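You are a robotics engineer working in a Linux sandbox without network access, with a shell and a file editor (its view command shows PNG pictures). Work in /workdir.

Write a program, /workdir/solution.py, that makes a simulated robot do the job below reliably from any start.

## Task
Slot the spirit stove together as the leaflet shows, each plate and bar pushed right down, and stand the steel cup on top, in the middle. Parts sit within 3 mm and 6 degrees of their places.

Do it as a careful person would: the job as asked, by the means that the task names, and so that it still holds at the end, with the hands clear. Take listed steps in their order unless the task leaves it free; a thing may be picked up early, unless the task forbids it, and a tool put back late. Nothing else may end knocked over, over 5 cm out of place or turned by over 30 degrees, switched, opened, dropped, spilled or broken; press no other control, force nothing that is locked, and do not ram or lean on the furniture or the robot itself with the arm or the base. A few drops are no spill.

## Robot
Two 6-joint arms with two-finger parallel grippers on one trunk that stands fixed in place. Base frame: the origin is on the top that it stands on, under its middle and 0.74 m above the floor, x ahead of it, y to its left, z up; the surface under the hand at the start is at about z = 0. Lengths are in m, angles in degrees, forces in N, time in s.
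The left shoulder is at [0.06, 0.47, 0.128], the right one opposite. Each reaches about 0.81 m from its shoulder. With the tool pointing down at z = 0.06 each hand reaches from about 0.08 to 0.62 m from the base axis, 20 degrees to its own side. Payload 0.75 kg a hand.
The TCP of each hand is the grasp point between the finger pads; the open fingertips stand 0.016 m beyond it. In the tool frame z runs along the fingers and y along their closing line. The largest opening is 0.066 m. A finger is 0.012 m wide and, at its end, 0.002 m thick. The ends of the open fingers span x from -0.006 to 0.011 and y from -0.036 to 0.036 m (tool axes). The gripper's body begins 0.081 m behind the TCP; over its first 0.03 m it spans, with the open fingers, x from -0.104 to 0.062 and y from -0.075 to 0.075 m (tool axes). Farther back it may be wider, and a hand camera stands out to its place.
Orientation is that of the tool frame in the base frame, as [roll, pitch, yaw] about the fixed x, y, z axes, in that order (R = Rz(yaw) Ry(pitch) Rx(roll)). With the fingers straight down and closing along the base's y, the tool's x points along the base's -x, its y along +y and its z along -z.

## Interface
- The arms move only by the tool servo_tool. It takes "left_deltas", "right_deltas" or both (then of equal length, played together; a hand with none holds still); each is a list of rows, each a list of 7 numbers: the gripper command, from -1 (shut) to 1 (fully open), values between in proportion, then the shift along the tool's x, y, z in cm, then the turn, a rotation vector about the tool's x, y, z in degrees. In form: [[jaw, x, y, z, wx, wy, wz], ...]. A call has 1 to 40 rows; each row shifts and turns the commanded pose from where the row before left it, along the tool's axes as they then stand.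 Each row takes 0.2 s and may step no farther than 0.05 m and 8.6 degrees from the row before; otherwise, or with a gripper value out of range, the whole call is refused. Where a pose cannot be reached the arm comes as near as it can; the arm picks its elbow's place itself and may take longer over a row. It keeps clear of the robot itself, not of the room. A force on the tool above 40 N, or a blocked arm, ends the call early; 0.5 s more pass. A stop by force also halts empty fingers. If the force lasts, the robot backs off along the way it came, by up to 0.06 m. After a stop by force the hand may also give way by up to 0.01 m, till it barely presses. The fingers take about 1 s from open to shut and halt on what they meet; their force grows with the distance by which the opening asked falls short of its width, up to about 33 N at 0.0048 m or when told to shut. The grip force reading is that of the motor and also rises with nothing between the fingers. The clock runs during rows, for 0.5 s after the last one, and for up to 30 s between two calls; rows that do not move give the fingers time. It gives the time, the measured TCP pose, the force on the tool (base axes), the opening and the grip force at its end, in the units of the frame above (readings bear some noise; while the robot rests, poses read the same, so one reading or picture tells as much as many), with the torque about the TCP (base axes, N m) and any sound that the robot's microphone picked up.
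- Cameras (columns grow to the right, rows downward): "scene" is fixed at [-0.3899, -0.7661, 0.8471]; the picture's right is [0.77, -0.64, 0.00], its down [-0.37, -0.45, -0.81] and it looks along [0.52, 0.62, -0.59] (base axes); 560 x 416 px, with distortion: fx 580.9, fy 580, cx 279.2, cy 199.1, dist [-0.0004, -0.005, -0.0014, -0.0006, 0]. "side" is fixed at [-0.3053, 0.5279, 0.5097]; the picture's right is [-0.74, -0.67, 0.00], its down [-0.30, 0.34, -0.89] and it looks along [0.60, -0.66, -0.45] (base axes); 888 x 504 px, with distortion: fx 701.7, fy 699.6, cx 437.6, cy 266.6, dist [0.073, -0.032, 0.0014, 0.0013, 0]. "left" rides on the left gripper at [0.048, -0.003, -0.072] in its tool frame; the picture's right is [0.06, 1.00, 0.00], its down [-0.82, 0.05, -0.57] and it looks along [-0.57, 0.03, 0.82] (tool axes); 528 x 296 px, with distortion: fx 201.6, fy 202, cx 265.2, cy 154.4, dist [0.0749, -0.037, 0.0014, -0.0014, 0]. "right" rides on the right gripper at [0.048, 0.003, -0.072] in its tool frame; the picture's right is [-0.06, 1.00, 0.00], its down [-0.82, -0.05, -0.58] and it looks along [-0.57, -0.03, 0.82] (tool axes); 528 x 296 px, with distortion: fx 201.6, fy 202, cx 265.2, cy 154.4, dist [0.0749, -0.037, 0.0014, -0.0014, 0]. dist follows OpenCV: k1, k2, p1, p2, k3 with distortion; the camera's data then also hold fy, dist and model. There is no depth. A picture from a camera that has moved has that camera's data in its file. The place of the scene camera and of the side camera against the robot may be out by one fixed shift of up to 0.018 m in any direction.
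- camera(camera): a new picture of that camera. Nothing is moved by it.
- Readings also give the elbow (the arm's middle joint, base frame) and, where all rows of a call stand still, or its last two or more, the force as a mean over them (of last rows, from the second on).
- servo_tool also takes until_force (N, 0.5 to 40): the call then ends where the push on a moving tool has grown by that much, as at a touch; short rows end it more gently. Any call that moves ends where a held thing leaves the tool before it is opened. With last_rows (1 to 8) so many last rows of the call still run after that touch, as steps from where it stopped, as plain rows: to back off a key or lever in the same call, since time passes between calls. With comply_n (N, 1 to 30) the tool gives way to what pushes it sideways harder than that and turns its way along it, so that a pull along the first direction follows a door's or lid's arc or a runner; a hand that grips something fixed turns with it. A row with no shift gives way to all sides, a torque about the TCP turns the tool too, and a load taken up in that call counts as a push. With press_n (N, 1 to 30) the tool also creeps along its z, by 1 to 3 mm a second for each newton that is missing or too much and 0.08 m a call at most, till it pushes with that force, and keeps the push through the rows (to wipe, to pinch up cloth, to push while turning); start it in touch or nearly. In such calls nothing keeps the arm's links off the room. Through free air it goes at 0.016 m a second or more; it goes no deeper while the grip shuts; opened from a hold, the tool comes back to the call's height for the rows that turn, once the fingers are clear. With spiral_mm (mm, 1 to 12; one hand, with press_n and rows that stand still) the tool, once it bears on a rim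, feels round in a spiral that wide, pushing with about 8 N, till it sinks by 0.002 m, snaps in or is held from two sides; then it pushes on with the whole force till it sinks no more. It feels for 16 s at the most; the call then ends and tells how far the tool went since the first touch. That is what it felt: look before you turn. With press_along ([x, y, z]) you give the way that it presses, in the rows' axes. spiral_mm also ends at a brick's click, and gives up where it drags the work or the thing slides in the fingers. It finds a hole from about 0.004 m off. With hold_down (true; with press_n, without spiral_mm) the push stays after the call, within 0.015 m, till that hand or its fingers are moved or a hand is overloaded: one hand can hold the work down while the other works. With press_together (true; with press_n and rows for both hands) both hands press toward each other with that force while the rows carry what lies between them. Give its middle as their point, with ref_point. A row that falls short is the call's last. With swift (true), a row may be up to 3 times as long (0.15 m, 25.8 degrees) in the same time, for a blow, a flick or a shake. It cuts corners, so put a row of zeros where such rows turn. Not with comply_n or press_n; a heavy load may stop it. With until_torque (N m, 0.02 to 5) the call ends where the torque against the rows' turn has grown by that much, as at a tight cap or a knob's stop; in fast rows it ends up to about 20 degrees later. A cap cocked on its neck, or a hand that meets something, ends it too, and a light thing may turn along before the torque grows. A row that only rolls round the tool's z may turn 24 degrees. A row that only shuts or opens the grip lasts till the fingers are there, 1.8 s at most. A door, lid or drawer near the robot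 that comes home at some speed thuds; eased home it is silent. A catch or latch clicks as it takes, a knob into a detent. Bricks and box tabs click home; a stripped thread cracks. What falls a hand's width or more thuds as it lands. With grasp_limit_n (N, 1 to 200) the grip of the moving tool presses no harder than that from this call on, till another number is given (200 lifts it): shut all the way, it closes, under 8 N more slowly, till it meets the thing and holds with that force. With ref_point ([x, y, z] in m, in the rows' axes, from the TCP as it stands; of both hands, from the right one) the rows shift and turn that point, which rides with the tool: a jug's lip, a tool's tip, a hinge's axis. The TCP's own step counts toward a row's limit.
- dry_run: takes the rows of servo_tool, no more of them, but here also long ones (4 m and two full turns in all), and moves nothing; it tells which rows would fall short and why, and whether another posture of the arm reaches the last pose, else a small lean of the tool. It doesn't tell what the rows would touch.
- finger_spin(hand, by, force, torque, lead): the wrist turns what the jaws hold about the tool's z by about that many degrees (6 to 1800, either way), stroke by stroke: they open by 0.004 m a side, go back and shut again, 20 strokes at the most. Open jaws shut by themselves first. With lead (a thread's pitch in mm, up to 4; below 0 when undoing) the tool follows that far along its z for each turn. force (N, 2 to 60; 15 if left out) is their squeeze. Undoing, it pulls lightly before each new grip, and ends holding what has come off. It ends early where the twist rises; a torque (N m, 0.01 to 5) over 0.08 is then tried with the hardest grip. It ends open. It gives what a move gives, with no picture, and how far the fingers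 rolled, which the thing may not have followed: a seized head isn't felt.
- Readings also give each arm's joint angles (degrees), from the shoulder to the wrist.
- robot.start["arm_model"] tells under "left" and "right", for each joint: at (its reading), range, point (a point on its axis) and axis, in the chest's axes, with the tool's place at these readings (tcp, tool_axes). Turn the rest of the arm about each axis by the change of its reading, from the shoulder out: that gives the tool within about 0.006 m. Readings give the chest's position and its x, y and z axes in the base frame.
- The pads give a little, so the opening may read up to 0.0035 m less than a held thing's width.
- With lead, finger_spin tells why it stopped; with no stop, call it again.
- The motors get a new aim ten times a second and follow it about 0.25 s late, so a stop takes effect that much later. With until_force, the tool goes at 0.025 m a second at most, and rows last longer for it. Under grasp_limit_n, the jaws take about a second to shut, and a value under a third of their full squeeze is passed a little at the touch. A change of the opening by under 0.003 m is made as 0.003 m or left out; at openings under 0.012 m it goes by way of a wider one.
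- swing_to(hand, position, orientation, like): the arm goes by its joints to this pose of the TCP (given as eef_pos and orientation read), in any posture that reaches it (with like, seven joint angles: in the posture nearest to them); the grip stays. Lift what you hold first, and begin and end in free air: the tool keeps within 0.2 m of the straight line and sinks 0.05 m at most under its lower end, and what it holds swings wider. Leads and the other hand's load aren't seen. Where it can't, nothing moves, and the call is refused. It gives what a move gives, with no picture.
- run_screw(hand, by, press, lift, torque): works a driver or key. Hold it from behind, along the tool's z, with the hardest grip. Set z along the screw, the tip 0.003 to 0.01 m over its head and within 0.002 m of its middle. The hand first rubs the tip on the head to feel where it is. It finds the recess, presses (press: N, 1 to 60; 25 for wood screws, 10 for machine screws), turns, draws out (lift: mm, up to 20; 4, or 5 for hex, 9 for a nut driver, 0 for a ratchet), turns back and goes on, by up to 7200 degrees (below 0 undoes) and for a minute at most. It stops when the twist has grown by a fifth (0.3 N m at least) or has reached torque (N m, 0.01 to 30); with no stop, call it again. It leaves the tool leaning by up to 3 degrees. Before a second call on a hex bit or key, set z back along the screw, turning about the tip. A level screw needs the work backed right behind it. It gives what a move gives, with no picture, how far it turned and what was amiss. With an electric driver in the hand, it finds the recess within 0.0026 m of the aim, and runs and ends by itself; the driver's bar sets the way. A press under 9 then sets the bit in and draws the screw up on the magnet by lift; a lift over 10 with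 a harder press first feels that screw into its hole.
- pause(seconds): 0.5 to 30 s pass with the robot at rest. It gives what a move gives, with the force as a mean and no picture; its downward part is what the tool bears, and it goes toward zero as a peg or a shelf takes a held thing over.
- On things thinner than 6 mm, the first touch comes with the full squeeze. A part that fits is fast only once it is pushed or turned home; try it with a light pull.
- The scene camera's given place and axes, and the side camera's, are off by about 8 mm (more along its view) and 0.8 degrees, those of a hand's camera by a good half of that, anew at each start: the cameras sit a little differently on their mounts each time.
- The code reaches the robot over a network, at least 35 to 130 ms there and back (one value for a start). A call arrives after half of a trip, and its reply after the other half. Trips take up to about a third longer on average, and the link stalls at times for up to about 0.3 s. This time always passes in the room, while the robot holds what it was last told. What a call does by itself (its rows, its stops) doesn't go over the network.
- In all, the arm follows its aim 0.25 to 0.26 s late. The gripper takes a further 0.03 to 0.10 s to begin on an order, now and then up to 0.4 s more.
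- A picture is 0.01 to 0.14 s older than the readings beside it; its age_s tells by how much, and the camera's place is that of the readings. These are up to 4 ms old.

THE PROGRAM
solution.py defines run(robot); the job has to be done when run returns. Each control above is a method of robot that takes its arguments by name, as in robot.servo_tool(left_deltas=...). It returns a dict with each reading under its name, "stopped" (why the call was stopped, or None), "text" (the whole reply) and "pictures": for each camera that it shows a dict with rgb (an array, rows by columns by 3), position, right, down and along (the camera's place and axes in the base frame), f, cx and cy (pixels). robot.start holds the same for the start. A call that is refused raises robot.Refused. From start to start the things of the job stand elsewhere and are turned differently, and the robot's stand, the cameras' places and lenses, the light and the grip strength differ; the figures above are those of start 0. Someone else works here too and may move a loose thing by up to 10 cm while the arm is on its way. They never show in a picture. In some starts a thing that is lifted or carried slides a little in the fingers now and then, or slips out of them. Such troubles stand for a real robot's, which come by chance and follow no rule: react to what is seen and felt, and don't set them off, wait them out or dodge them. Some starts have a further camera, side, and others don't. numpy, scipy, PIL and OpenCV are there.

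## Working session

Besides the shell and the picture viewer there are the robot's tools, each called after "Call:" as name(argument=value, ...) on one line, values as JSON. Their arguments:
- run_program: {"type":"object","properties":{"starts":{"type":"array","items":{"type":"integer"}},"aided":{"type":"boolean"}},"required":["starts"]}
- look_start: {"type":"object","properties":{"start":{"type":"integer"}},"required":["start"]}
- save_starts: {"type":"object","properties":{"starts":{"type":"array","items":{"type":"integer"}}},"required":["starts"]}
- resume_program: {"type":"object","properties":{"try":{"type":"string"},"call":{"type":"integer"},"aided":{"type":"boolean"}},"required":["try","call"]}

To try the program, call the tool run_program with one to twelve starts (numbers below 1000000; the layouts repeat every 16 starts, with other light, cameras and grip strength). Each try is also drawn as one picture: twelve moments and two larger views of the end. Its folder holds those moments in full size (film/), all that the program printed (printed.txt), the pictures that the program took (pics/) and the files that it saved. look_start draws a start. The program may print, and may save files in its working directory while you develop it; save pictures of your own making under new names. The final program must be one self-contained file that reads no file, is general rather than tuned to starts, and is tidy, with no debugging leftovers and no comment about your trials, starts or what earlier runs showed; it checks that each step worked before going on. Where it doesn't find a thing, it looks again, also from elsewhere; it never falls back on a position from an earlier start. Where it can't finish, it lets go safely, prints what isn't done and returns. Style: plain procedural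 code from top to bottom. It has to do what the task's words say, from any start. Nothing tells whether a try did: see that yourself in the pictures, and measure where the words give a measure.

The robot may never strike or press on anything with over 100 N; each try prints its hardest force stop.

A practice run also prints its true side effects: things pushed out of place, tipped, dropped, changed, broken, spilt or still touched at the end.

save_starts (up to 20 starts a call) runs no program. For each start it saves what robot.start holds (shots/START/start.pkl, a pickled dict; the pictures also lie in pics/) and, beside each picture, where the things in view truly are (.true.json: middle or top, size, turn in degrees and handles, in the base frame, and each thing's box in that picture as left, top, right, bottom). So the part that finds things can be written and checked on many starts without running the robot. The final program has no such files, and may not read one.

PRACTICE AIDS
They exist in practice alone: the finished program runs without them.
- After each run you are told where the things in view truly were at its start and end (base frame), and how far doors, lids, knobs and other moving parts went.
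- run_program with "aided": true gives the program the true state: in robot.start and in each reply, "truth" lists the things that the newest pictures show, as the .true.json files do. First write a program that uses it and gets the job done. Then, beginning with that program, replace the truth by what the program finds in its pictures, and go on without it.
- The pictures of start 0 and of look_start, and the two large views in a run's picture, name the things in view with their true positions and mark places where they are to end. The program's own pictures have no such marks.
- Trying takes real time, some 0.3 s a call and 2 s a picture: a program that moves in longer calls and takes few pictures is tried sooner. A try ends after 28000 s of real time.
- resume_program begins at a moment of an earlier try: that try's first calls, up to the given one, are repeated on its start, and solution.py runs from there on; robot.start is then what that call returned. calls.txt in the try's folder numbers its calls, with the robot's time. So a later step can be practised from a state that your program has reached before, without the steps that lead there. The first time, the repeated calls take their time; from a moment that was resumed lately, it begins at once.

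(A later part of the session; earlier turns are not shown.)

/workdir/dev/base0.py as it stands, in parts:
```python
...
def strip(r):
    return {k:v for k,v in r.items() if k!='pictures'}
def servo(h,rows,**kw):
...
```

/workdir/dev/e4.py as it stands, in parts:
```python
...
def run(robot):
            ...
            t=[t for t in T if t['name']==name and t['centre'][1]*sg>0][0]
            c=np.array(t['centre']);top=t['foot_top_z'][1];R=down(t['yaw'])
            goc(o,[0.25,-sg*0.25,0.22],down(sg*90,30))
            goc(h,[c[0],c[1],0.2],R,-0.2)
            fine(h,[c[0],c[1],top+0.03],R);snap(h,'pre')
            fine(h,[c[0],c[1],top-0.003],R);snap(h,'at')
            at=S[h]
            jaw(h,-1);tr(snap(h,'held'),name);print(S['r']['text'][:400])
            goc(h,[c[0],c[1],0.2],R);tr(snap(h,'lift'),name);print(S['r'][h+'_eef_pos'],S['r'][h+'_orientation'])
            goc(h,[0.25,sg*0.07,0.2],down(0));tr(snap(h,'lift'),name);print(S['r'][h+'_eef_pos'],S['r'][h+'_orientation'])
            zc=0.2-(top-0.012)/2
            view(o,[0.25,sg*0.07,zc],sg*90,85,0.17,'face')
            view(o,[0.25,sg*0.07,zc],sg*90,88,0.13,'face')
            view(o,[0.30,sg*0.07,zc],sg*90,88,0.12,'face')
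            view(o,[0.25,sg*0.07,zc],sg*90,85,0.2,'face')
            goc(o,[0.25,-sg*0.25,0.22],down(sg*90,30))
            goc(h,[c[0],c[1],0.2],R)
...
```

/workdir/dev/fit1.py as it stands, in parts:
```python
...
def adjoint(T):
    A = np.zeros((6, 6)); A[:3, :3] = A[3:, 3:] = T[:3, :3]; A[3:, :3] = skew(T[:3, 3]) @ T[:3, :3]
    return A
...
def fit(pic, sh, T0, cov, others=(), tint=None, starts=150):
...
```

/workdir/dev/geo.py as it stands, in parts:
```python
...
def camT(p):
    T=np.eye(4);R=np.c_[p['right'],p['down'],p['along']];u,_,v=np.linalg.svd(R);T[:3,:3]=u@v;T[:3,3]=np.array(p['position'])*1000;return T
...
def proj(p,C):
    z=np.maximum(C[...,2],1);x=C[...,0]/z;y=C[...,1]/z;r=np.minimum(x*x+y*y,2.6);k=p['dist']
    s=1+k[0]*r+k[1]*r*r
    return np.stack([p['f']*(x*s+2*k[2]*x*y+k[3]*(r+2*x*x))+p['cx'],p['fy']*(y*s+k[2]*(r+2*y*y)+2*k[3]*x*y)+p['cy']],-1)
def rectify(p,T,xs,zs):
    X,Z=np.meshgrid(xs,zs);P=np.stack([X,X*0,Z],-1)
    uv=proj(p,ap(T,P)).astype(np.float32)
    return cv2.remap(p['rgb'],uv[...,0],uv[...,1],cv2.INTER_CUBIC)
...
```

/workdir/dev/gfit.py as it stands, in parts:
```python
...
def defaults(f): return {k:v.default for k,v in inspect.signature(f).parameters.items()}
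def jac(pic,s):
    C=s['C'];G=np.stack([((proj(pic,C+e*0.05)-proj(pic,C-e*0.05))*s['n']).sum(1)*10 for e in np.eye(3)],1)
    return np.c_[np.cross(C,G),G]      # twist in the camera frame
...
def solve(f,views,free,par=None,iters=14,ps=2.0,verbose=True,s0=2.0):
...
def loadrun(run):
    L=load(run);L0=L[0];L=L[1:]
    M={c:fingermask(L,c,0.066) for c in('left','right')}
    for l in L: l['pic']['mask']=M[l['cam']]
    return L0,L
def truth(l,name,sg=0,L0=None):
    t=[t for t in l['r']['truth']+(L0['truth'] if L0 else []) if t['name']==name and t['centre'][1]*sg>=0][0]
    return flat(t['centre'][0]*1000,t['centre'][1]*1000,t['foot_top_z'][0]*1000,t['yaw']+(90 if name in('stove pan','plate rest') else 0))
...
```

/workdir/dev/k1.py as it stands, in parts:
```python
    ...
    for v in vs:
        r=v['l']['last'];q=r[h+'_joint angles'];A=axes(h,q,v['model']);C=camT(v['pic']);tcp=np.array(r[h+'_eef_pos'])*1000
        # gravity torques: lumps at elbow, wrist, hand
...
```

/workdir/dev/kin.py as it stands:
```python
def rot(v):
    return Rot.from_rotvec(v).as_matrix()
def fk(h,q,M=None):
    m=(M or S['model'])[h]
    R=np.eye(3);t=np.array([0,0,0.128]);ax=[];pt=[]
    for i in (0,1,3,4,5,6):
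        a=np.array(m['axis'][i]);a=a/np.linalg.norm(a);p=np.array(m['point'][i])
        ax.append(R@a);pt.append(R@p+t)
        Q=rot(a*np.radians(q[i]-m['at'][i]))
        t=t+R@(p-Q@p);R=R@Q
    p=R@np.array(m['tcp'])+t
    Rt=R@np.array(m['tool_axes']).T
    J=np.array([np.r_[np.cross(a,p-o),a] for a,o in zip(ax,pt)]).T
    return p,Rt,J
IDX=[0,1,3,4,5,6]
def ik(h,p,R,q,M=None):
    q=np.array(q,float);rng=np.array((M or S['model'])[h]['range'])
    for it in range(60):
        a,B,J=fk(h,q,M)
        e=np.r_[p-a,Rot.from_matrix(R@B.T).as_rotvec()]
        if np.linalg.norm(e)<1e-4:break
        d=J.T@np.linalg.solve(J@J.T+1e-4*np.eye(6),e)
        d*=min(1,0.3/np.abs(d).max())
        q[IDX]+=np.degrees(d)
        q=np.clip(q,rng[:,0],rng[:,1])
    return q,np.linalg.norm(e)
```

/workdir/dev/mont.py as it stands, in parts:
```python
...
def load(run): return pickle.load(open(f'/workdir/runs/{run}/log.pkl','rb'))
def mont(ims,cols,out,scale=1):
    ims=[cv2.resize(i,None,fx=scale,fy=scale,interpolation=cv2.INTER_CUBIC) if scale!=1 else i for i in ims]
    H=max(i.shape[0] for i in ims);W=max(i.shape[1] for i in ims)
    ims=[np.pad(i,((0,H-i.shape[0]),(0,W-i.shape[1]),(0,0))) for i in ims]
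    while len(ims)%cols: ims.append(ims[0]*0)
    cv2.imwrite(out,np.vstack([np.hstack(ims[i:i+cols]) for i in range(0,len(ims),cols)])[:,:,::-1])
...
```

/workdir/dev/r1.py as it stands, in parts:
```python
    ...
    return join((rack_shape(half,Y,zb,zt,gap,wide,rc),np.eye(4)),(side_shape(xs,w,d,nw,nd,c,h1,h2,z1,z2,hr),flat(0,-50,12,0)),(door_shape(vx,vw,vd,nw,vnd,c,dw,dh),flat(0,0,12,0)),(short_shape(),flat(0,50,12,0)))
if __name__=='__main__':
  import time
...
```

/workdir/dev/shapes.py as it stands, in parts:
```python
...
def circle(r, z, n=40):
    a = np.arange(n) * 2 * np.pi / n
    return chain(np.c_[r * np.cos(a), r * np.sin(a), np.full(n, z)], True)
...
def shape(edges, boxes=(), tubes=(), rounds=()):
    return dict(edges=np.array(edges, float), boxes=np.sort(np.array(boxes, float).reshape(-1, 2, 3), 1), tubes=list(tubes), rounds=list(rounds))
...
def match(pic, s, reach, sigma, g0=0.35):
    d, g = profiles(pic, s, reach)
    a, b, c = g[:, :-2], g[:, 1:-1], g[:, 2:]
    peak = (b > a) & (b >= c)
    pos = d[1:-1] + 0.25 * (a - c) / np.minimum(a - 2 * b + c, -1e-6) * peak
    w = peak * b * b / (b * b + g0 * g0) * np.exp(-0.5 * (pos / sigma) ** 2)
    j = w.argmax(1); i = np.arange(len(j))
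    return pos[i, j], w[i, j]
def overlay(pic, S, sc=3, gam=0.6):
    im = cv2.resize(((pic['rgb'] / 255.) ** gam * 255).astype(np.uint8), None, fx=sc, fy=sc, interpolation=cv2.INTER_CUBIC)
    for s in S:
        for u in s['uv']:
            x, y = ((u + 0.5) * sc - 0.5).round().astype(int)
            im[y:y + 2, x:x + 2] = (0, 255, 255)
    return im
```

```bash
cd /workdir/dev && export OMP_NUM_THREADS=1 OPENBLAS_NUM_THREADS=1 && cat > r2.py <<'E'
from fit1 import *
ims=[]
for name,f,tint in(('spirit burner',burner_shape,None),('flame ring',ring_shape,None),('steel cup',cup_shape,None)):
    V=[];sh=f()
    for run in('007_start5','007_start11'):
        L0,L=loadrun(run)
        for l in L:
            if l['tag']==name:
                pic=l['pic'];W=truth(l,name,0,L0);T0=inv(camT(pic))@W
                A=adjoint(inv(T0));cov=A@np.diag([.025**2]*3+[4**2]*3)@A.T+np.diag([.01**2]*3+[5**2,5**2,1])
                o=fit(pic,sh,T0,cov,starts=400,tint=tint)
                V.append(dict(pic=pic,T=o['T'],W=W,run=run,l=l,score=o['score']));print('%.2f/%.1f'%(o['score'],o['far']),end=' ')
    print()
    solve(f,V,[],None,iters=2,s0=1.0,verbose=False)
    for v in (V[0],V[3],V[6]):
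        c=(proj(v['pic'],ap(v['T'],np.array([0,0,20.])))*4).astype(int);r=240 if name=='steel cup' else 160
        for S in([],[v['s']]):
            im=np.pad(overlay(v['pic'],S,4,0.8),((300,300),(300,300),(0,0)))
            ims.append(cv2.resize(im[c[1]-r+300:c[1]+r+300,c[0]-r+300:c[0]+r+300][::-1,::-1],(300,300),interpolation=cv2.INTER_AREA))
mont(ims,6,'/workdir/v/a.png')
E
python3 r2.py
```

```text
0.55/1.8 0.74/2.7 0.78/2.9 0.58/4.4 0.57/2.6 0.63/2.6 0.61/1.4 0.57/3.5 0.69/1.3 0.57/2.6 
0.67/1.2 0.70/1.7 0.64/2.0 0.67/1.6 0.62/1.7 0.68/2.3 0.73/2.0 0.66/2.0 0.66/2.1 0.68/2.2 
0.53/1.8 0.51/2.7 0.47/2.8 0.65/2.7 0.57/2.3 0.72/1.9 0.65/2.4 0.54/2.1 0.63/2.2 0.77/2.6 
```

View /workdir/v/a.png

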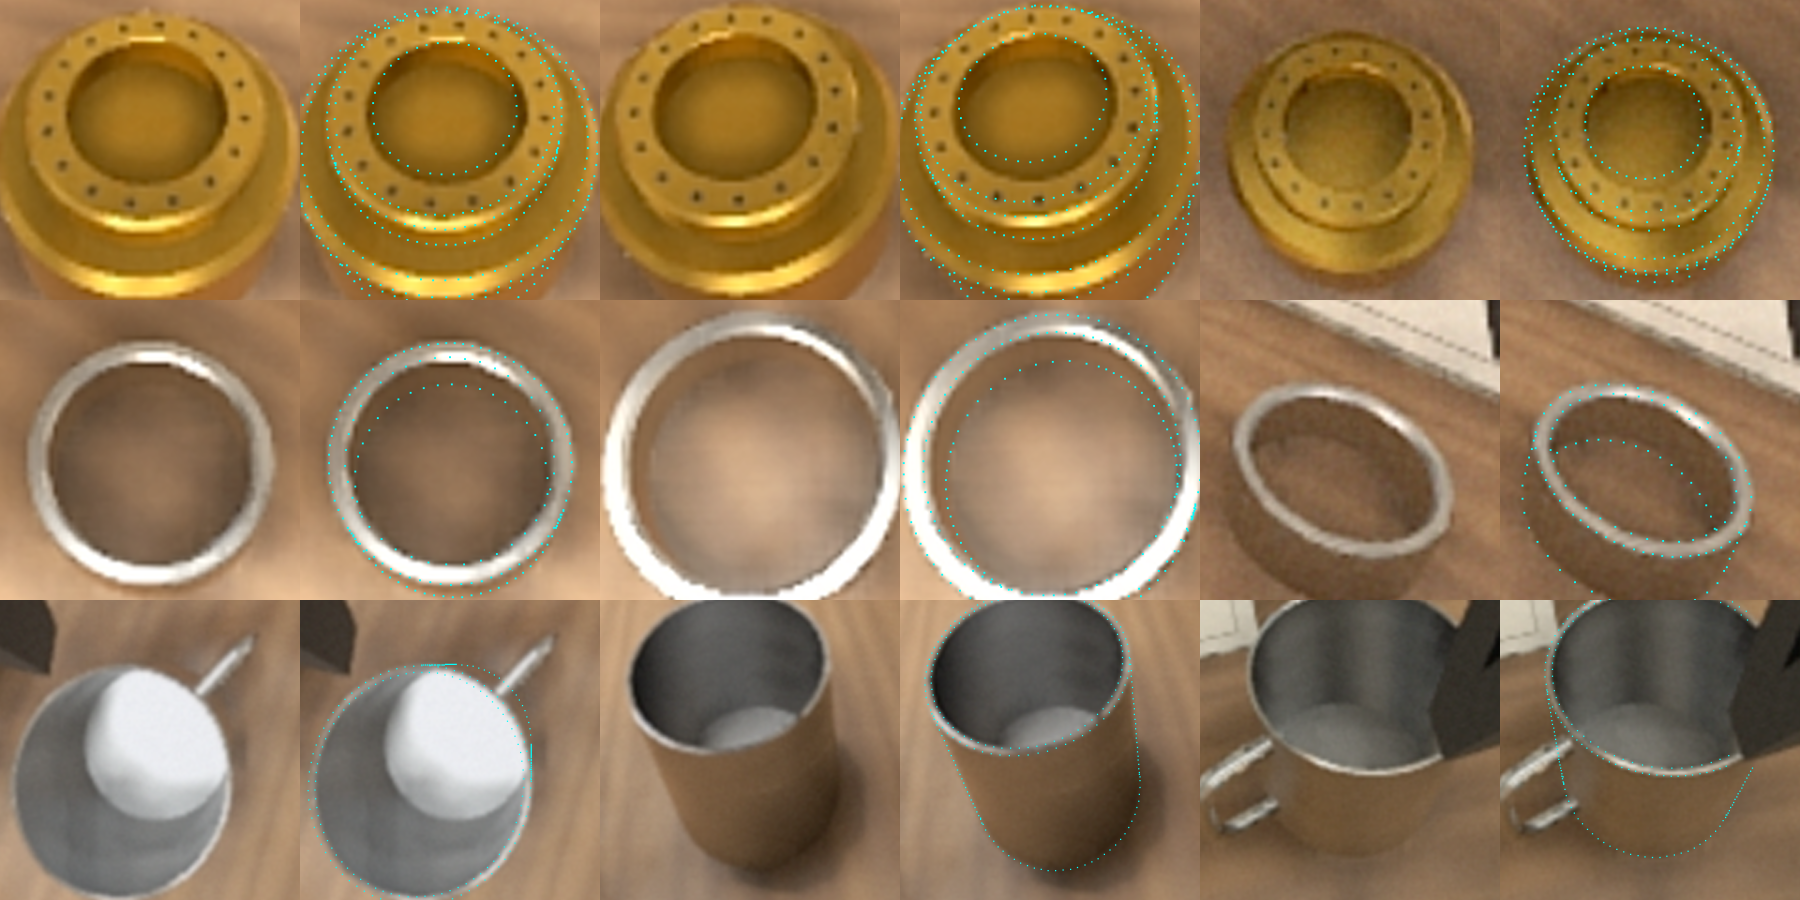

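```bash
cd /workdir/dev && export OMP_NUM_THREADS=1 OPENBLAS_NUM_THREADS=1 && cat > r3.py <<'E'
from fit1 import *
ims=[]
for name,zc in(('spirit burner',19),('flame ring',8),('steel cup',35)):
    C=[]
    for run in('007_start5','007_start11','005_start4','006_start5'):
        L=load(run);L0=L[0] if 'truth' in L[0] else None
        for l in L:
            if 'pic' not in l or l['cam'] not in('left','right'):continue
            t=[t for t in l['r'].get('truth',[]) if t['name']==name]
            if not t: continue
            pic=l['pic'];c=np.array(t[0]['centre'])*1000;T=camT(pic);e=T[:3,3]-c;d=np.linalg.norm(e)
            uv=proj(pic,ap(inv(T),c))
            if 40<uv[0]<490 and 20<uv[1]<110 or (210<uv[0]<320 and 20<uv[1]<270 and l['last'][l['cam']+'_width']>0.06):
                C.append((e[2]/d+d/900,len(C),pic,c,d))
    C.sort()
    for _,_,pic,c,d in C[:5]:
        T=camT(pic);e=T[:3,3]-c;e/=d;x=np.cross([0,0,1],e);x/=np.linalg.norm(x);z=np.cross(e,x)
        W=np.eye(4);W[:3,:3]=np.c_[x,-e,z];W[:3,3]=c;r=70 if zc==35 else 45
        im=rectify(pic,inv(T)@W,np.linspace(-r,r,360),np.linspace(r,-r,360));ims.append(im);print(name,round(d),round(np.degrees(np.arcsin(e[2]))))
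mont(ims,5,'/workdir/v/a.png')
E
python3 r3.py
```

```text
spirit burner 196 32
spirit burner 355 21
spirit burner 366 21
spirit burner 422 19
spirit burner 404 21
flame ring 321 23
flame ring 309 28
flame ring 120 44
flame ring 307 29
flame ring 185 39
steel cup 264 17
steel cup 320 16
steel cup 391 13
steel cup 378 15
steel cup 405 17
```

View /workdir/v/a.png

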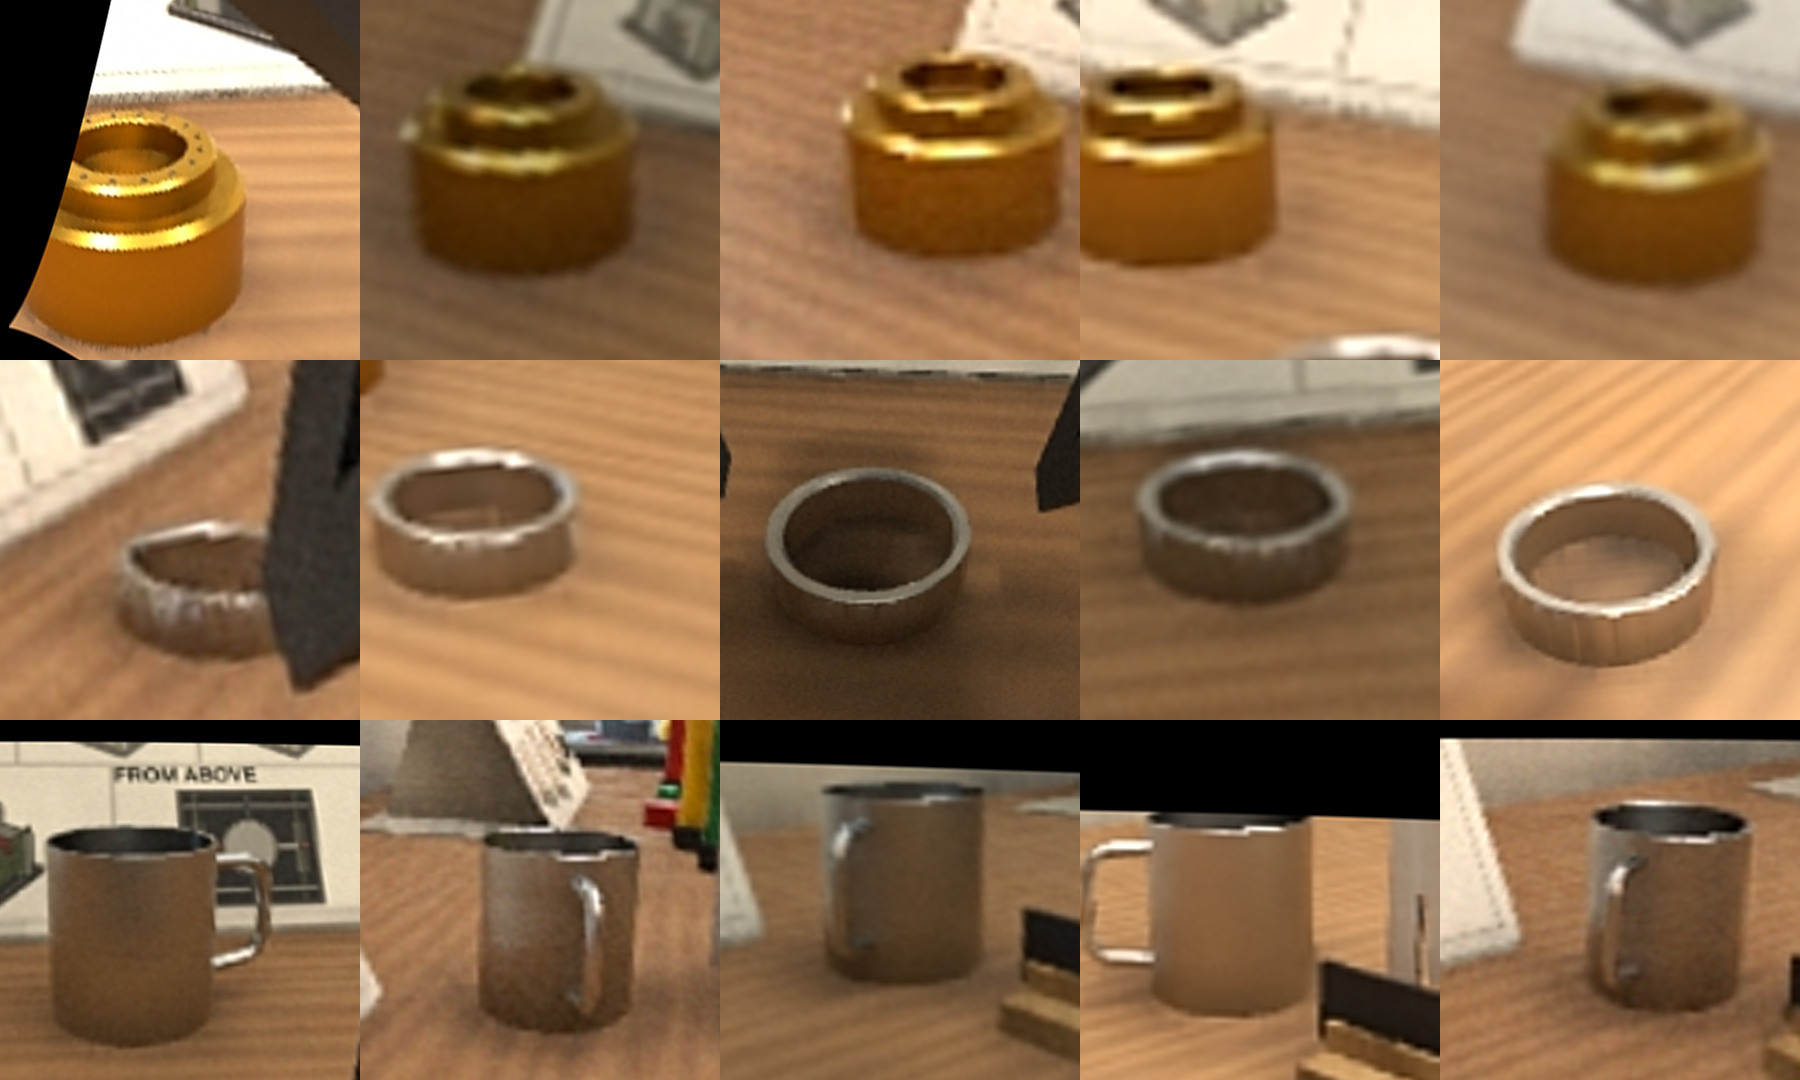

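```bash
cd /workdir/dev && export OMP_NUM_THREADS=1 OPENBLAS_NUM_THREADS=1 && cat > r2.py <<'E'
from fit1 import *
def burner_shape(z1=27,rs=26,z3=29,rn=21,rt=19.5,z4=36.5,ri=13.5):
    return shape(circle(28,0)+circle(28,z1)+circle(rs,z3)+circle(rn,z3)+circle(rn,z4)+circle(rt,38)+circle(ri,38),[],[(0,28,0,z1),(0,rs,0,z3),(0,rn,0,z4),(0,rt,0,38)],[(28,0,z1),(rn,z3,z4)])
def ring_shape(ri=22):
    return shape(circle(25.5,0)+circle(25.5,16)+circle(ri,16)+circle(ri,0),[],[(ri,25.5,0,16)],[(25.5,0,16)])
def cup_shape(ri=30,zf=2.5):
    return shape(circle(32,0)+circle(32,70)+circle(ri,70)+circle(ri,zf),[],[(ri,32,0,70),(0,32,0,zf)],[(32,0,70)])
ims=[]
for name,f,tint in(('spirit burner',burner_shape,None),('flame ring',ring_shape,None),('steel cup',cup_shape,None)):
  par=defaults(f)
  for rep in range(2):
    V=[];sh=f(**par)
    for run in('007_start5','007_start11'):
        L0,L=loadrun(run)
        for l in L:
            if l['tag']==name:
                pic=l['pic'];W=truth(l,name,0,L0);T0=inv(camT(pic))@W
                A=adjoint(inv(T0));cov=A@np.diag([.025**2]*3+[4**2]*3)@A.T+np.diag([.01**2]*3+[5**2,5**2,1])
                o=fit(pic,sh,T0,cov,starts=400,tint=tint)
                V.append(dict(pic=pic,T=o['T'],W=W,run=run,l=l,score=o['score']));print('%.2f/%.1f'%(o['score'],o['far']),end=' ')
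    print()
    par=solve(f,V,list(par),par,iters=10,s0=1.3,ps=1)
  print(np.array([(inv(v['W'])@camT(v['pic'])@v['T'])[:3,3] for v in V]).T)
  for v in (V[0],V[3],V[6]):
        c=(proj(v['pic'],ap(v['T'],np.array([0,0,20.])))*4).astype(int);r=260 if name=='steel cup' else 200
        for S in([],[v['s']]):
            im=np.pad(overlay(v['pic'],S,4,0.8),((300,300),(300,300),(0,0)))
            ims.append(cv2.resize(im[c[1]-r+300:c[1]+r+300,c[0]-r+300:c[0]+r+300][::-1,::-1],(300,300),interpolation=cv2.INTER_AREA))
mont(ims,6,'/workdir/v/a.png')
E
python3 r2.py
```

```text
0.64/1.6 0.76/2.1 0.79/2.3 0.65/1.7 0.70/1.8 0.69/1.9 0.70/2.1 0.70/2.2 0.75/1.3 0.66/1.6 
burner_shape {'z1': 27.66, 'rs': 25.94, 'z3': 29.85, 'rn': 20.83, 'rt': 19.68, 'z4': 36.94, 'ri': 14.0} 
  rms/fit [[0.32 0.34 0.32 0.34 0.35 0.33 0.37 0.33 0.34 0.37]
 [0.74 0.78 0.83 0.74 0.76 0.75 0.74 0.77 0.78 0.74]]
0.71/1.5 0.78/1.9 0.82/2.2 0.72/1.6 0.75/1.7 0.73/1.9 0.72/2.4 0.75/2.2 0.76/1.5 0.72/2.0 
burner_shape {'z1': 27.72, 'rs': 25.94, 'z3': 29.9, 'rn': 20.83, 'rt': 19.67, 'z4': 36.98, 'ri': 13.99} 
  rms/fit [[0.31 0.34 0.32 0.34 0.35 0.33 0.37 0.33 0.34 0.37]
 [0.75 0.78 0.83 0.74 0.77 0.75 0.75 0.77 0.79 0.74]]
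[[ 6.36 -0.09  2.24  5.27  0.8  -5.93 -6.6   3.14 -1.78 -5.49]
 [-2.76 -4.29 -4.98 -3.43  1.65  3.92  2.2   1.95  3.47  5.93]
 [ 4.54  5.97  6.6   5.4   6.37 -3.67 -4.83 -7.51 -4.2  -0.51]]
0.67/1.2 0.70/1.7 0.64/2.0 0.67/1.6 0.62/1.7 0.68/2.3 0.73/2.0 0.66/2.0 0.66/2.1 0.68/2.2 
ring_shape {'ri': 22.05} 
  rms/fit [[0.46 0.46 0.49 0.45 0.51 0.44 0.42 0.43 0.39 0.42]
 [0.68 0.72 0.67 0.68 0.63 0.7  0.74 0.68 0.69 0.71]]
0.66/1.2 0.70/1.7 0.65/1.9 0.66/1.6 0.62/1.6 0.69/2.4 0.72/1.9 0.65/2.0 0.67/2.1 0.68/2.1 
ring_shape {'ri': 22.09} 
  rms/fit [[0.46 0.45 0.49 0.44 0.5  0.44 0.42 0.43 0.38 0.4 ]
 [0.68 0.73 0.67 0.68 0.64 0.7  0.74 0.68 0.69 0.71]]
[[ 0.81 -0.85 -2.47  2.15 -4.26  1.42  4.8   5.59  2.92 -1.38]
 [-5.16 -8.36 -4.78 -3.57 -5.22 -4.86 -5.99 -4.89 -4.59 -1.61]
 [ 3.72 -2.65  6.47  4.74  4.97 -7.83 -2.7  -5.79 -3.62 -7.72]]
0.57/2.2 0.47/1.9 0.47/2.9 0.65/2.6 0.39/2.4 0.70/1.9 0.62/2.4 0.56/2.1 0.62/2.2 0.75/2.7 
cup_shape {'ri': 30.55, 'zf': 2.68} 
  rms/fit [[0.39 0.46 0.53 0.44 0.44 0.39 0.36 0.44 0.28 0.27]
 [0.64 0.57 0.53 0.67 0.56 0.7  0.67 0.61 0.76 0.82]]
0.62/2.2 0.52/2.1 0.52/2.8 0.65/2.1 0.66/2.5 0.68/1.9 0.64/2.4 0.58/2.1 0.73/2.2 0.79/2.5 
cup_shape {'ri': 30.55, 'zf': 3.0} 
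  rms/fit [[0.4  0.44 0.48 0.47 0.32 0.4  0.37 0.45 0.29 0.27]
 [0.64 0.58 0.6  0.66 0.68 0.69 0.66 0.61 0.76 0.81]]
[[-12.96 -13.23 -19.71  -9.8  -15.1  -10.26 -14.63 -16.67 -10.22 -13.45]
 [  1.89  -0.87  -4.12   0.52  -2.46   1.29   2.74   2.06  -1.35   3.16]
 [  0.12   0.09  -1.32   1.77   1.67   6.15   6.14   2.74   7.25   6.79]]
```

View /workdir/v/a.png

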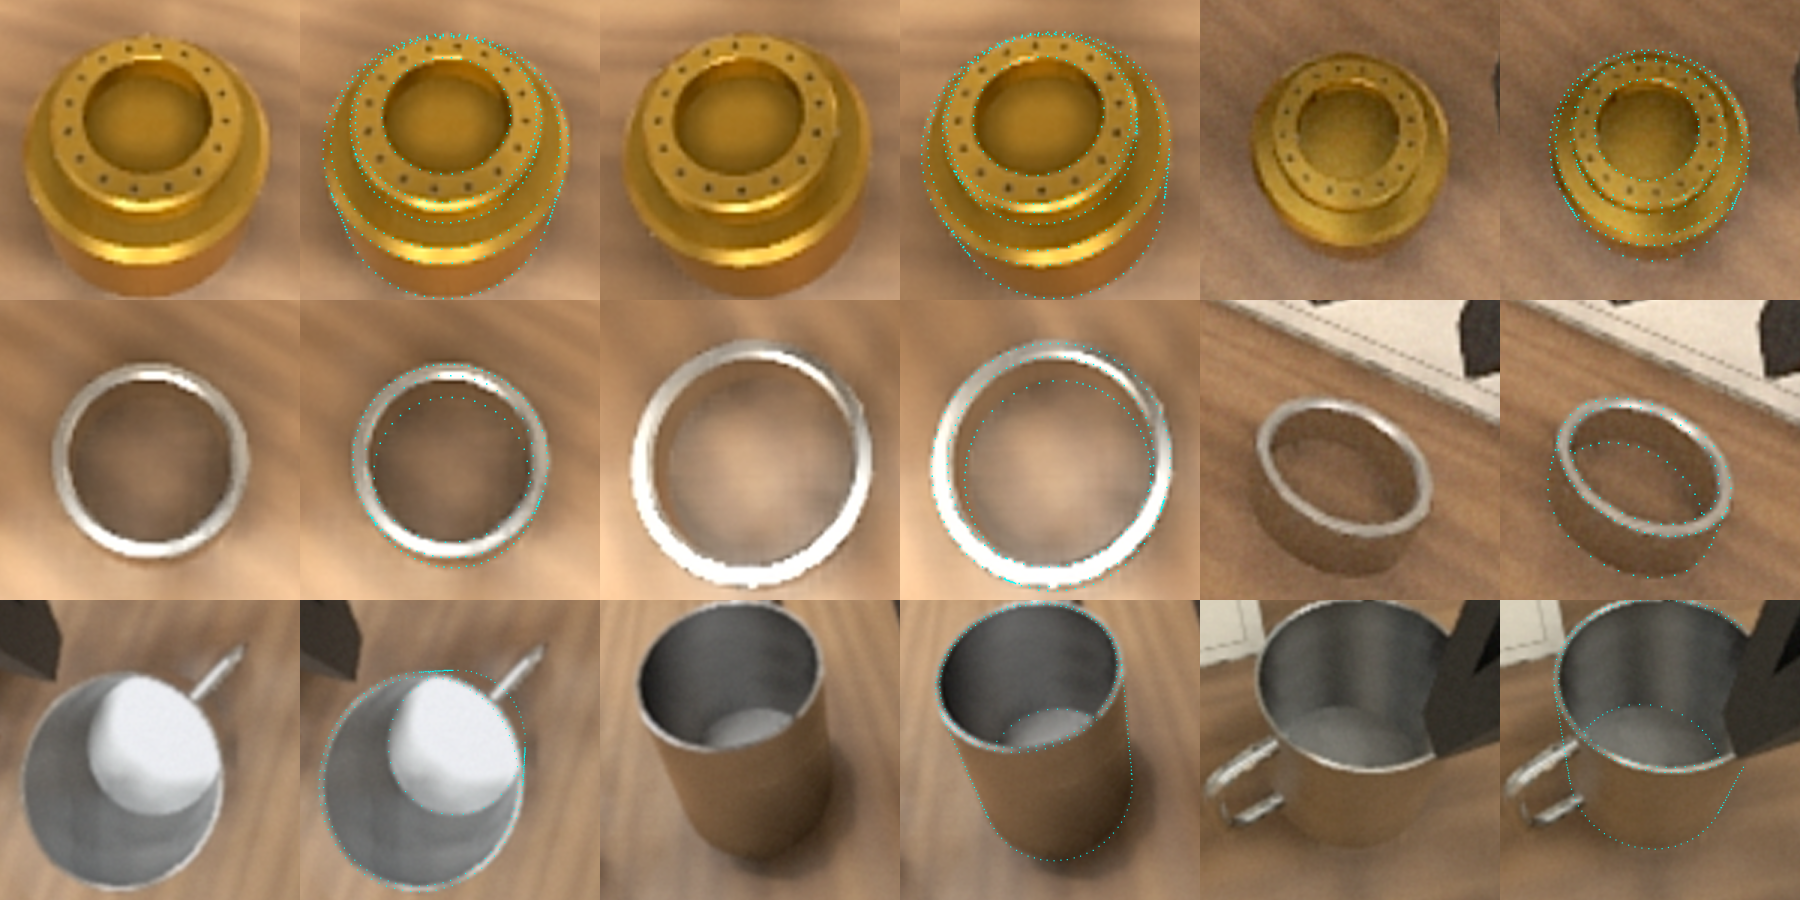

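```bash
cd /workdir/dev && export OMP_NUM_THREADS=1 OPENBLAS_NUM_THREADS=1 && cat > f1.py <<'E'
from fit1 import *
L=load('007_start5');J=[l for l in L if l['tag']=='jaw' and l['cam']=='left']
ims=[]
for l in (J[0],J[2],J[4]):
    print(l['last']['left_width'])
    im=((l['pic']['rgb']/255.)**0.5*255).astype(np.uint8)
    im=cv2.resize(im[90:296,60:470],None,fx=2.4,fy=2.4,interpolation=cv2.INTER_CUBIC);ims.append(im)
mont(ims,1,'/workdir/v/a.png')
E
python3 f1.py
```

```text
0.0661
0.0331
0.0
```

View /workdir/v/a.png

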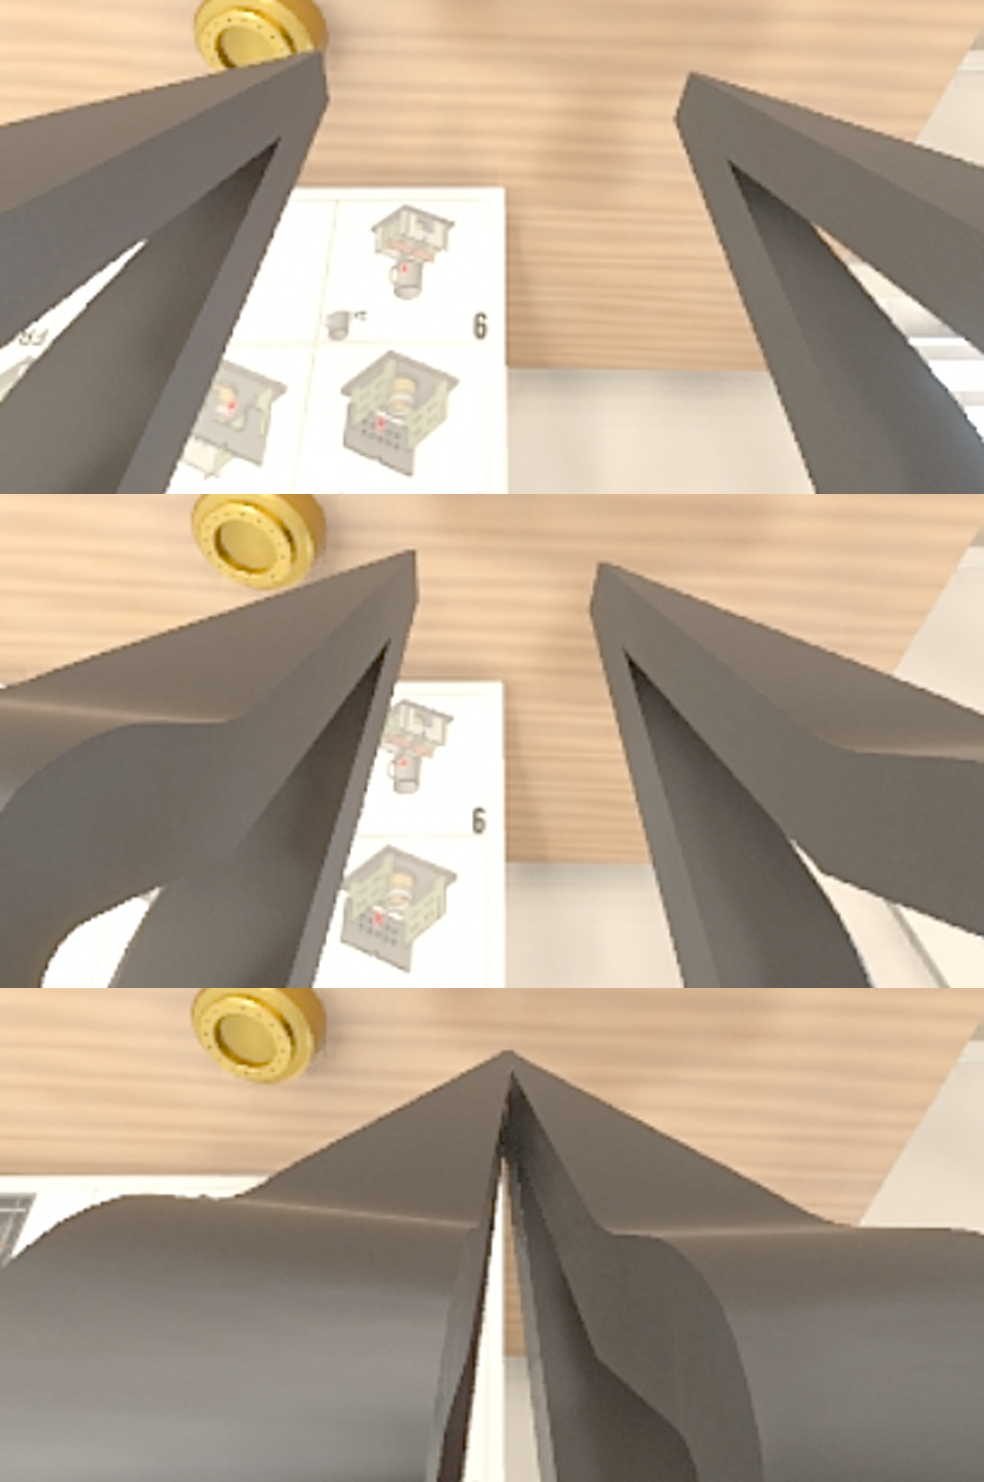

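```bash
cd /workdir/dev && export OMP_NUM_THREADS=1 OPENBLAS_NUM_THREADS=1 && cat > f2.py <<'E'
from fit1 import *
def toolT(r,h):
    T=np.eye(4);T[:3,:3]=Rot.from_euler('xyz',r[h+'_orientation'],degrees=True).as_matrix();T[:3,3]=np.array(r[h+'_eef_pos'])*1000;return T
def segs(p,w):
    A=p[0:3];B=p[3:6];A2=np.r_[p[6:8],A[2]];D=np.r_[p[8:10],-6];C=np.r_[p[10:12],-12]
    e=np.array([[D,A2],[A,B],[B,C]])+[0,w/2,0]
    return np.r_[e,e*[1,-1,1]]
if __name__=='__main__':
  L=load('007_start5');J=[l for l in L if l['tag']=='jaw' and l['cam']=='left']
  M=inv(toolT(J[0]['last'],'left'))@camT(J[0]['pic']);pic=J[0]['pic'];print(M)
  obs={66.1:[[(347.5,120),(470,160)],[(347.5,120),(341.3,140)],[(341.3,140),(400.8,295.4)],[(194.2,111.7),(60,142.5)],[(194.2,111.7),(197.1,130.8)],[(197.1,130.8),(128.8,295.4)]],
     33.1:[[(309.2,118.3),(470,182.1)],[(309.2,118.3),(305.8,137.9)],[(305.8,137.9),(345.8,295.4)],[(232.9,112.9),(60,170.8)],[(232.9,112.9),(234.2,133.8)],[(234.2,133.8),(190,295.4)]]}
  p0=np.array([6,0,16,-6,0,16,6,1,12,12,-10,0.])
  def res(x):
    out=[(x[:12]-p0)/20,x[12:]/4];T=inv(M@ex(np.r_[0,0,0,x[12:]]))
    for w,o in obs.items():
        u=proj(pic,ap(T,segs(x,w)));o=np.array(o)
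        d=o[:,1]-o[:,0];n=d[:,::-1]*[1,-1]/np.linalg.norm(d,axis=1)[:,None]
        out.append(((u-o[:,:1])*n[:,None]).sum(2).ravel());out.append((u[[1,4]]-o[[1,4]]).ravel())
    return np.concatenate(out)
  o=least_squares(res,np.r_[p0,0,0,0]);print(o.x,o.cost);p=o.x[:12]
  sets=[]
  for run in('007_start5','007_start11'):
    L=load(run)
    for h in('left','right'):
        sets.append([(l['pic'],inv(toolT(l['last'],h))@camT(l['pic']),l['last'][h+'_width']*1000) for l in L if l['tag']=='jaw' and l['cam']==h][:4])
  for k in range(16):
    s=pickle.load(open(f'../shots/{k}/start.pkl','rb'))
    for h in('left','right'): sets.append([(s['pictures'][h],inv(toolT(s,h))@camT(s['pictures'][h]),s[h+'_width']*1000)])
  print(np.array([s[0][1][:3,3] for s in sets]).std(0),np.array([[s[0][0]['f'],s[0][0]['cx'],s[0][0]['cy']] for s in sets]).std(0))
  tt=np.linspace(0.12,0.88,10)
  def pts(p,w,pic,T):
    e=segs(p,w);P=(e[:,:1]+tt[None,:,None]*(e[:,1:]-e[:,:1])).reshape(-1,3);d=np.repeat(e[:,1]-e[:,0],len(tt),0)
    C=ap(T,P);uv=proj(pic,C);t=proj(pic,ap(T,P+d*0.01))-uv;t/=np.linalg.norm(t,axis=1)[:,None]
    n=t[:,::-1]*(1,-1)*np.repeat([1,1,1,-1,-1,-1],len(tt))[:,None]
    return dict(C=C,uv=uv,n=n)
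  X=np.zeros((len(sets),6));rng=np.random.default_rng(0)
  for i,st in enumerate(sets):
    pic,M,w=st[0];g=cv2.GaussianBlur(np.log(pic['rgb'].max(2)+15.).astype(np.float32),(0,0),1);mu=np.zeros(3);sd=np.ones(3)*4
    s=pts(p,w,pic,inv(M))
    for it in range(6):
        c=mu+sd*rng.normal(size=(2000,3));uv=proj(pic,s['C'][None]-c[:,None])
        k=max(2,sd.mean()*3);f=lambda u:cv2.remap(g,u.astype(np.float32),None,1,borderMode=1)
        sc=np.minimum(f(uv-k*s['n'])-f(uv+k*s['n']),0.6).sum(1);el=c[np.argsort(-sc)[:50]];mu=el.mean(0);sd=el.std(0)*1.3
    X[i,3:]=mu
  for it in range(14):
    H=np.zeros((12+X.size,)*2);b=np.zeros(len(H));rm=[]
    for i,st in enumerate(sets):
        for pic,M,w in st:
            T=inv(M@ex(X[i]));s=pts(p,w,pic,T);r,wt=match(pic,s,6,max(0.8,3*0.8**it))
            Jm=np.c_[np.array([((pts(p+e*.01,w,pic,T)['uv']-s['uv'])*s['n']).sum(1)*100 for e in np.eye(12)]).T,-jac(pic,s)]
            idx=np.r_[np.arange(12),12+6*i+np.arange(6)];wt=wt/0.3**2/2
            H[np.ix_(idx,idx)]+=(Jm*wt[:,None]).T@Jm;b[idx]+=Jm.T@(wt*r);rm.append(np.sqrt((wt*r*r).sum()/wt.sum()))
    pr=np.r_[[1/10**2]*12,np.tile([1/0.006**2]*3+[1/3**2]*3,len(sets))];x=np.linalg.solve(H+np.diag(pr),b-pr*np.r_[p-p0,X.ravel()])
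    p=p+x[:12];X+=x[12:].reshape(-1,6)
  print(p,np.array(rm).round(2));print(np.c_[np.degrees(X[:,:3]),X[:,3:]].T.round(1));print(np.degrees(X[:,:3].std(0)),X[:,3:].std(0))
E
python3 f2.py
```

```text
[[  0.06  -0.82  -0.57  48.32]
 [  1.     0.05   0.03  -3.36]
 [ -0.    -0.57   0.82 -71.23]
 [  0.     0.     0.     1.  ]]
[10.9   0.09 10.88  1.54 -0.11 10.03  9.74  3.55 13.25 10.7  -6.67  2.25 -1.72  0.3   0.84] 2.674899691252211
[0.52 2.78 0.72] [0. 0. 0.]
[ 6.13  0.03 14.81 -0.46 -0.12 14.44  9.51  0.83 13.71  9.73 -9.85  2.42] [0.27 0.32 0.62 0.22 0.29 0.26 0.32 0.42 0.28 0.17 0.25 0.21 0.59 0.38 0.23 0.22 0.15 0.13 0.12 0.14 0.2  0.15 0.16 0.15 0.16 0.13 0.13 0.1  0.13 0.19 0.14 0.13 0.17
 0.19 0.13 0.16 0.18 0.14 0.17 0.14 0.19 0.09 0.1  0.16 0.14 0.13 0.13 0.17]
[[ -0.2   0.5   0.1  -0.1   0.1  -0.1  -0.1  -0.   -0.1   0.1  -0.1  -0.1   0.1   0.1  -0.2   0.3   0.   -0.2   0.   -0.2   0.   -0.2  -0.1  -0.1   0.    0.1   0.1
    0.   -0.2   0.1   0.   -0.1   0.1  -0.3   0.1  -0. ]
 [ -0.4   0.2   0.9  -0.5   0.   -0.2   0.1  -0.1   0.2   0.1   0.3  -0.3   0.3  -0.2   0.2   0.    0.   -0.3   0.4  -0.3   0.3   0.1   0.1  -0.1   0.4  -0.3   0.3
    0.1  -0.1  -0.1  -0.2  -0.1   0.4   0.1   0.1  -0.5]
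 [ -0.1  -0.4  -0.2  -0.2  -0.2   0.6   0.    0.1   0.1  -0.3  -0.1   0.5  -0.9  -0.1  -0.1  -0.5   0.9   0.1   0.1   0.5   0.2   0.1  -0.2  -0.2   0.1   0.3  -0.2
   -0.3   0.5   0.2  -0.1   0.2   0.2   0.1   0.3  -0.2]
 [ -0.7   2.6  -2.4   2.8  -0.5  -0.8   4.3   1.    1.6   6.1   2.2  -0.9  -2.3   1.4  -2.1   2.8  -3.7   2.   -0.6  -4.1   0.3   1.4  -8.3  -2.7   3.   -3.3  -1.1
    1.8  -3.    0.8  -6.3  -3.   -1.7   4.8  -0.4  -2.4]
 [ -0.8  -1.1   0.9  -1.1  -0.8  -0.7   1.2   1.    0.3   1.6   2.4   0.    1.7  -3.5  -0.7  -1.5   2.5   6.   -1.7   0.9   4.1  -0.2   3.5  -4.4   1.4  -3.8   0.4
   -1.    4.6  -3.9   0.3  -2.8  -0.5   1.7  -3.1  -1.9]
 [  4.9  -1.7  -5.5   5.2  -4.4  -2.9  -5.8  -2.7   7.2  -1.   -7.9  -8.1  -6.5   0.6   4.6  -1.9  -2.2  -4.9  10.7  -0.3   1.8   3.7  -7.9   2.5   6.7 -12.   -5.6
    5.   10.3  -7.1  12.2   4.7   4.8   6.7  -2.7  -1. ]]
[0.15 0.28 0.33] [3.02 2.39 5.96]
```

```bash
cd /workdir/dev && export OMP_NUM_THREADS=1 OPENBLAS_NUM_THREADS=1
cat > m1.py <<'E'
from f2 import *
S={};exec(open('kin.py').read())
for run in('007_start5','007_start11'):
  L=load(run);S['model']=L[0]['model']
  for h in('left','right'):
    ls=[l for l in L[1:] if l['cam']==h]
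    M=np.array([lg(inv(toolT(l['last'],h))@camT(l['pic']))*([57.3]*3+[1]*3) for l in ls]);print(run,h,M.mean(0),M.std(0))
    E=[];Q=[]
    for l in ls:
        q=l['last'][h+'_joint angles'];p,R,J=fk(h,q);T=toolT(l['last'],h)
        E.append(np.r_[T[:3,3]-p*1000,Rot.from_matrix(T[:3,:3]@R.T).as_rotvec(degrees=True)]);Q.append(ik(h,T[:3,3]/1000,T[:3,:3],q)[0]-q)
    print('  fk err',np.mean(E,0),np.std(E,0),'\n  dq',np.mean(Q,0),np.std(Q,0))
print(l['last']['text'])
E
python3 m1.py
```

```text
007_start5 left [-28.07 -26.43  83.63  47.74  -3.27 -70.96] [0.05 0.07 0.06 0.6  0.49 0.21]
  fk err [-0.15  0.05 -0.02  0.02  0.01 -0.01] [0.25 0.2  0.3  0.05 0.05 0.05] 
  dq [ 0.01  0.    0.   -0.   -0.    0.03  0.  ] [0.04 0.04 0.   0.07 0.03 0.06 0.05]
007_start5 right [-26.88 -28.53  90.22  47.52   2.7  -72.3 ] [0.06 0.07 0.07 0.29 0.24 0.19]
  fk err [ 0.04 -0.06 -0.03 -0.01 -0.   -0.01] [0.24 0.18 0.27 0.05 0.05 0.06] 
  dq [-0.01 -0.    0.    0.01 -0.    0.01  0.  ] [0.03 0.04 0.   0.07 0.05 0.05 0.06]
007_start11 left [-28.07 -26.46  83.66  48.01  -2.88 -71.06] [0.07 0.1  0.09 0.47 0.59 0.24]
  fk err [-0.07 -0.06  0.03 -0.    0.01 -0.  ] [0.22 0.25 0.3  0.06 0.05 0.05] 
  dq [ 0.01 -0.01  0.    0.01  0.    0.    0.01] [0.04 0.05 0.   0.08 0.05 0.06 0.06]
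007_start11 right [-26.87 -28.51  90.24  47.57   2.77 -72.33] [0.1  0.08 0.1  0.25 0.27 0.22]
  fk err [-0.06  0.06 -0.06  0.02  0.01  0.01] [0.21 0.21 0.31 0.05 0.04 0.05] 
  dq [ 0.    0.    0.    0.01  0.02 -0.02 -0.01] [0.03 0.05 0.   0.07 0.04 0.06 0.05]
time: 277.5
left_eef_pos: [0.2981, 0.3525, 0.2519]
left_orientation: [-179.4, 0.0, -179.5]
left_force: [-0.2, 0.2, 0.4]
left_mean force: [0.44, 0.03, 0.57]
left_wrist_torque: [0.01, -0.02, -0.01]
left_width: 0.0659
left_gripper_force: 0.0
left_joint angles: [25.8, -17.7, 0.0, 104.0, 0.6, 93.5, 26.3]
left_elbow: [0.0291, 0.485, 0.4319]
right_eef_pos: [0.4018, -0.3004, 0.1931]
right_orientation: [179.7, -1.2, -180.0]
right_force: [10.1, 5.6, 1.5]
right_mean force: [10.63, 4.61, 2.07]
right_wrist_torque: [-0.12, 0.03, -0.02]
right_width: 0.0
right_gripper_force: 25.5
right_joint angles: [26.0, 5.1, 0.0, 90.3, 0.8, 85.5, 25.9]
right_elbow: [0.1372, -0.432, 0.422]
right joints allow a turn about the tool's z of: [150.0, -200.0]
chest position: [-0.0001, -0.0, 0.1279]
chest axes: [[1.0, 0.0, 0.0], [0.0, 1.0, 0.0], [0.0, 0.0, 1.0]]
```

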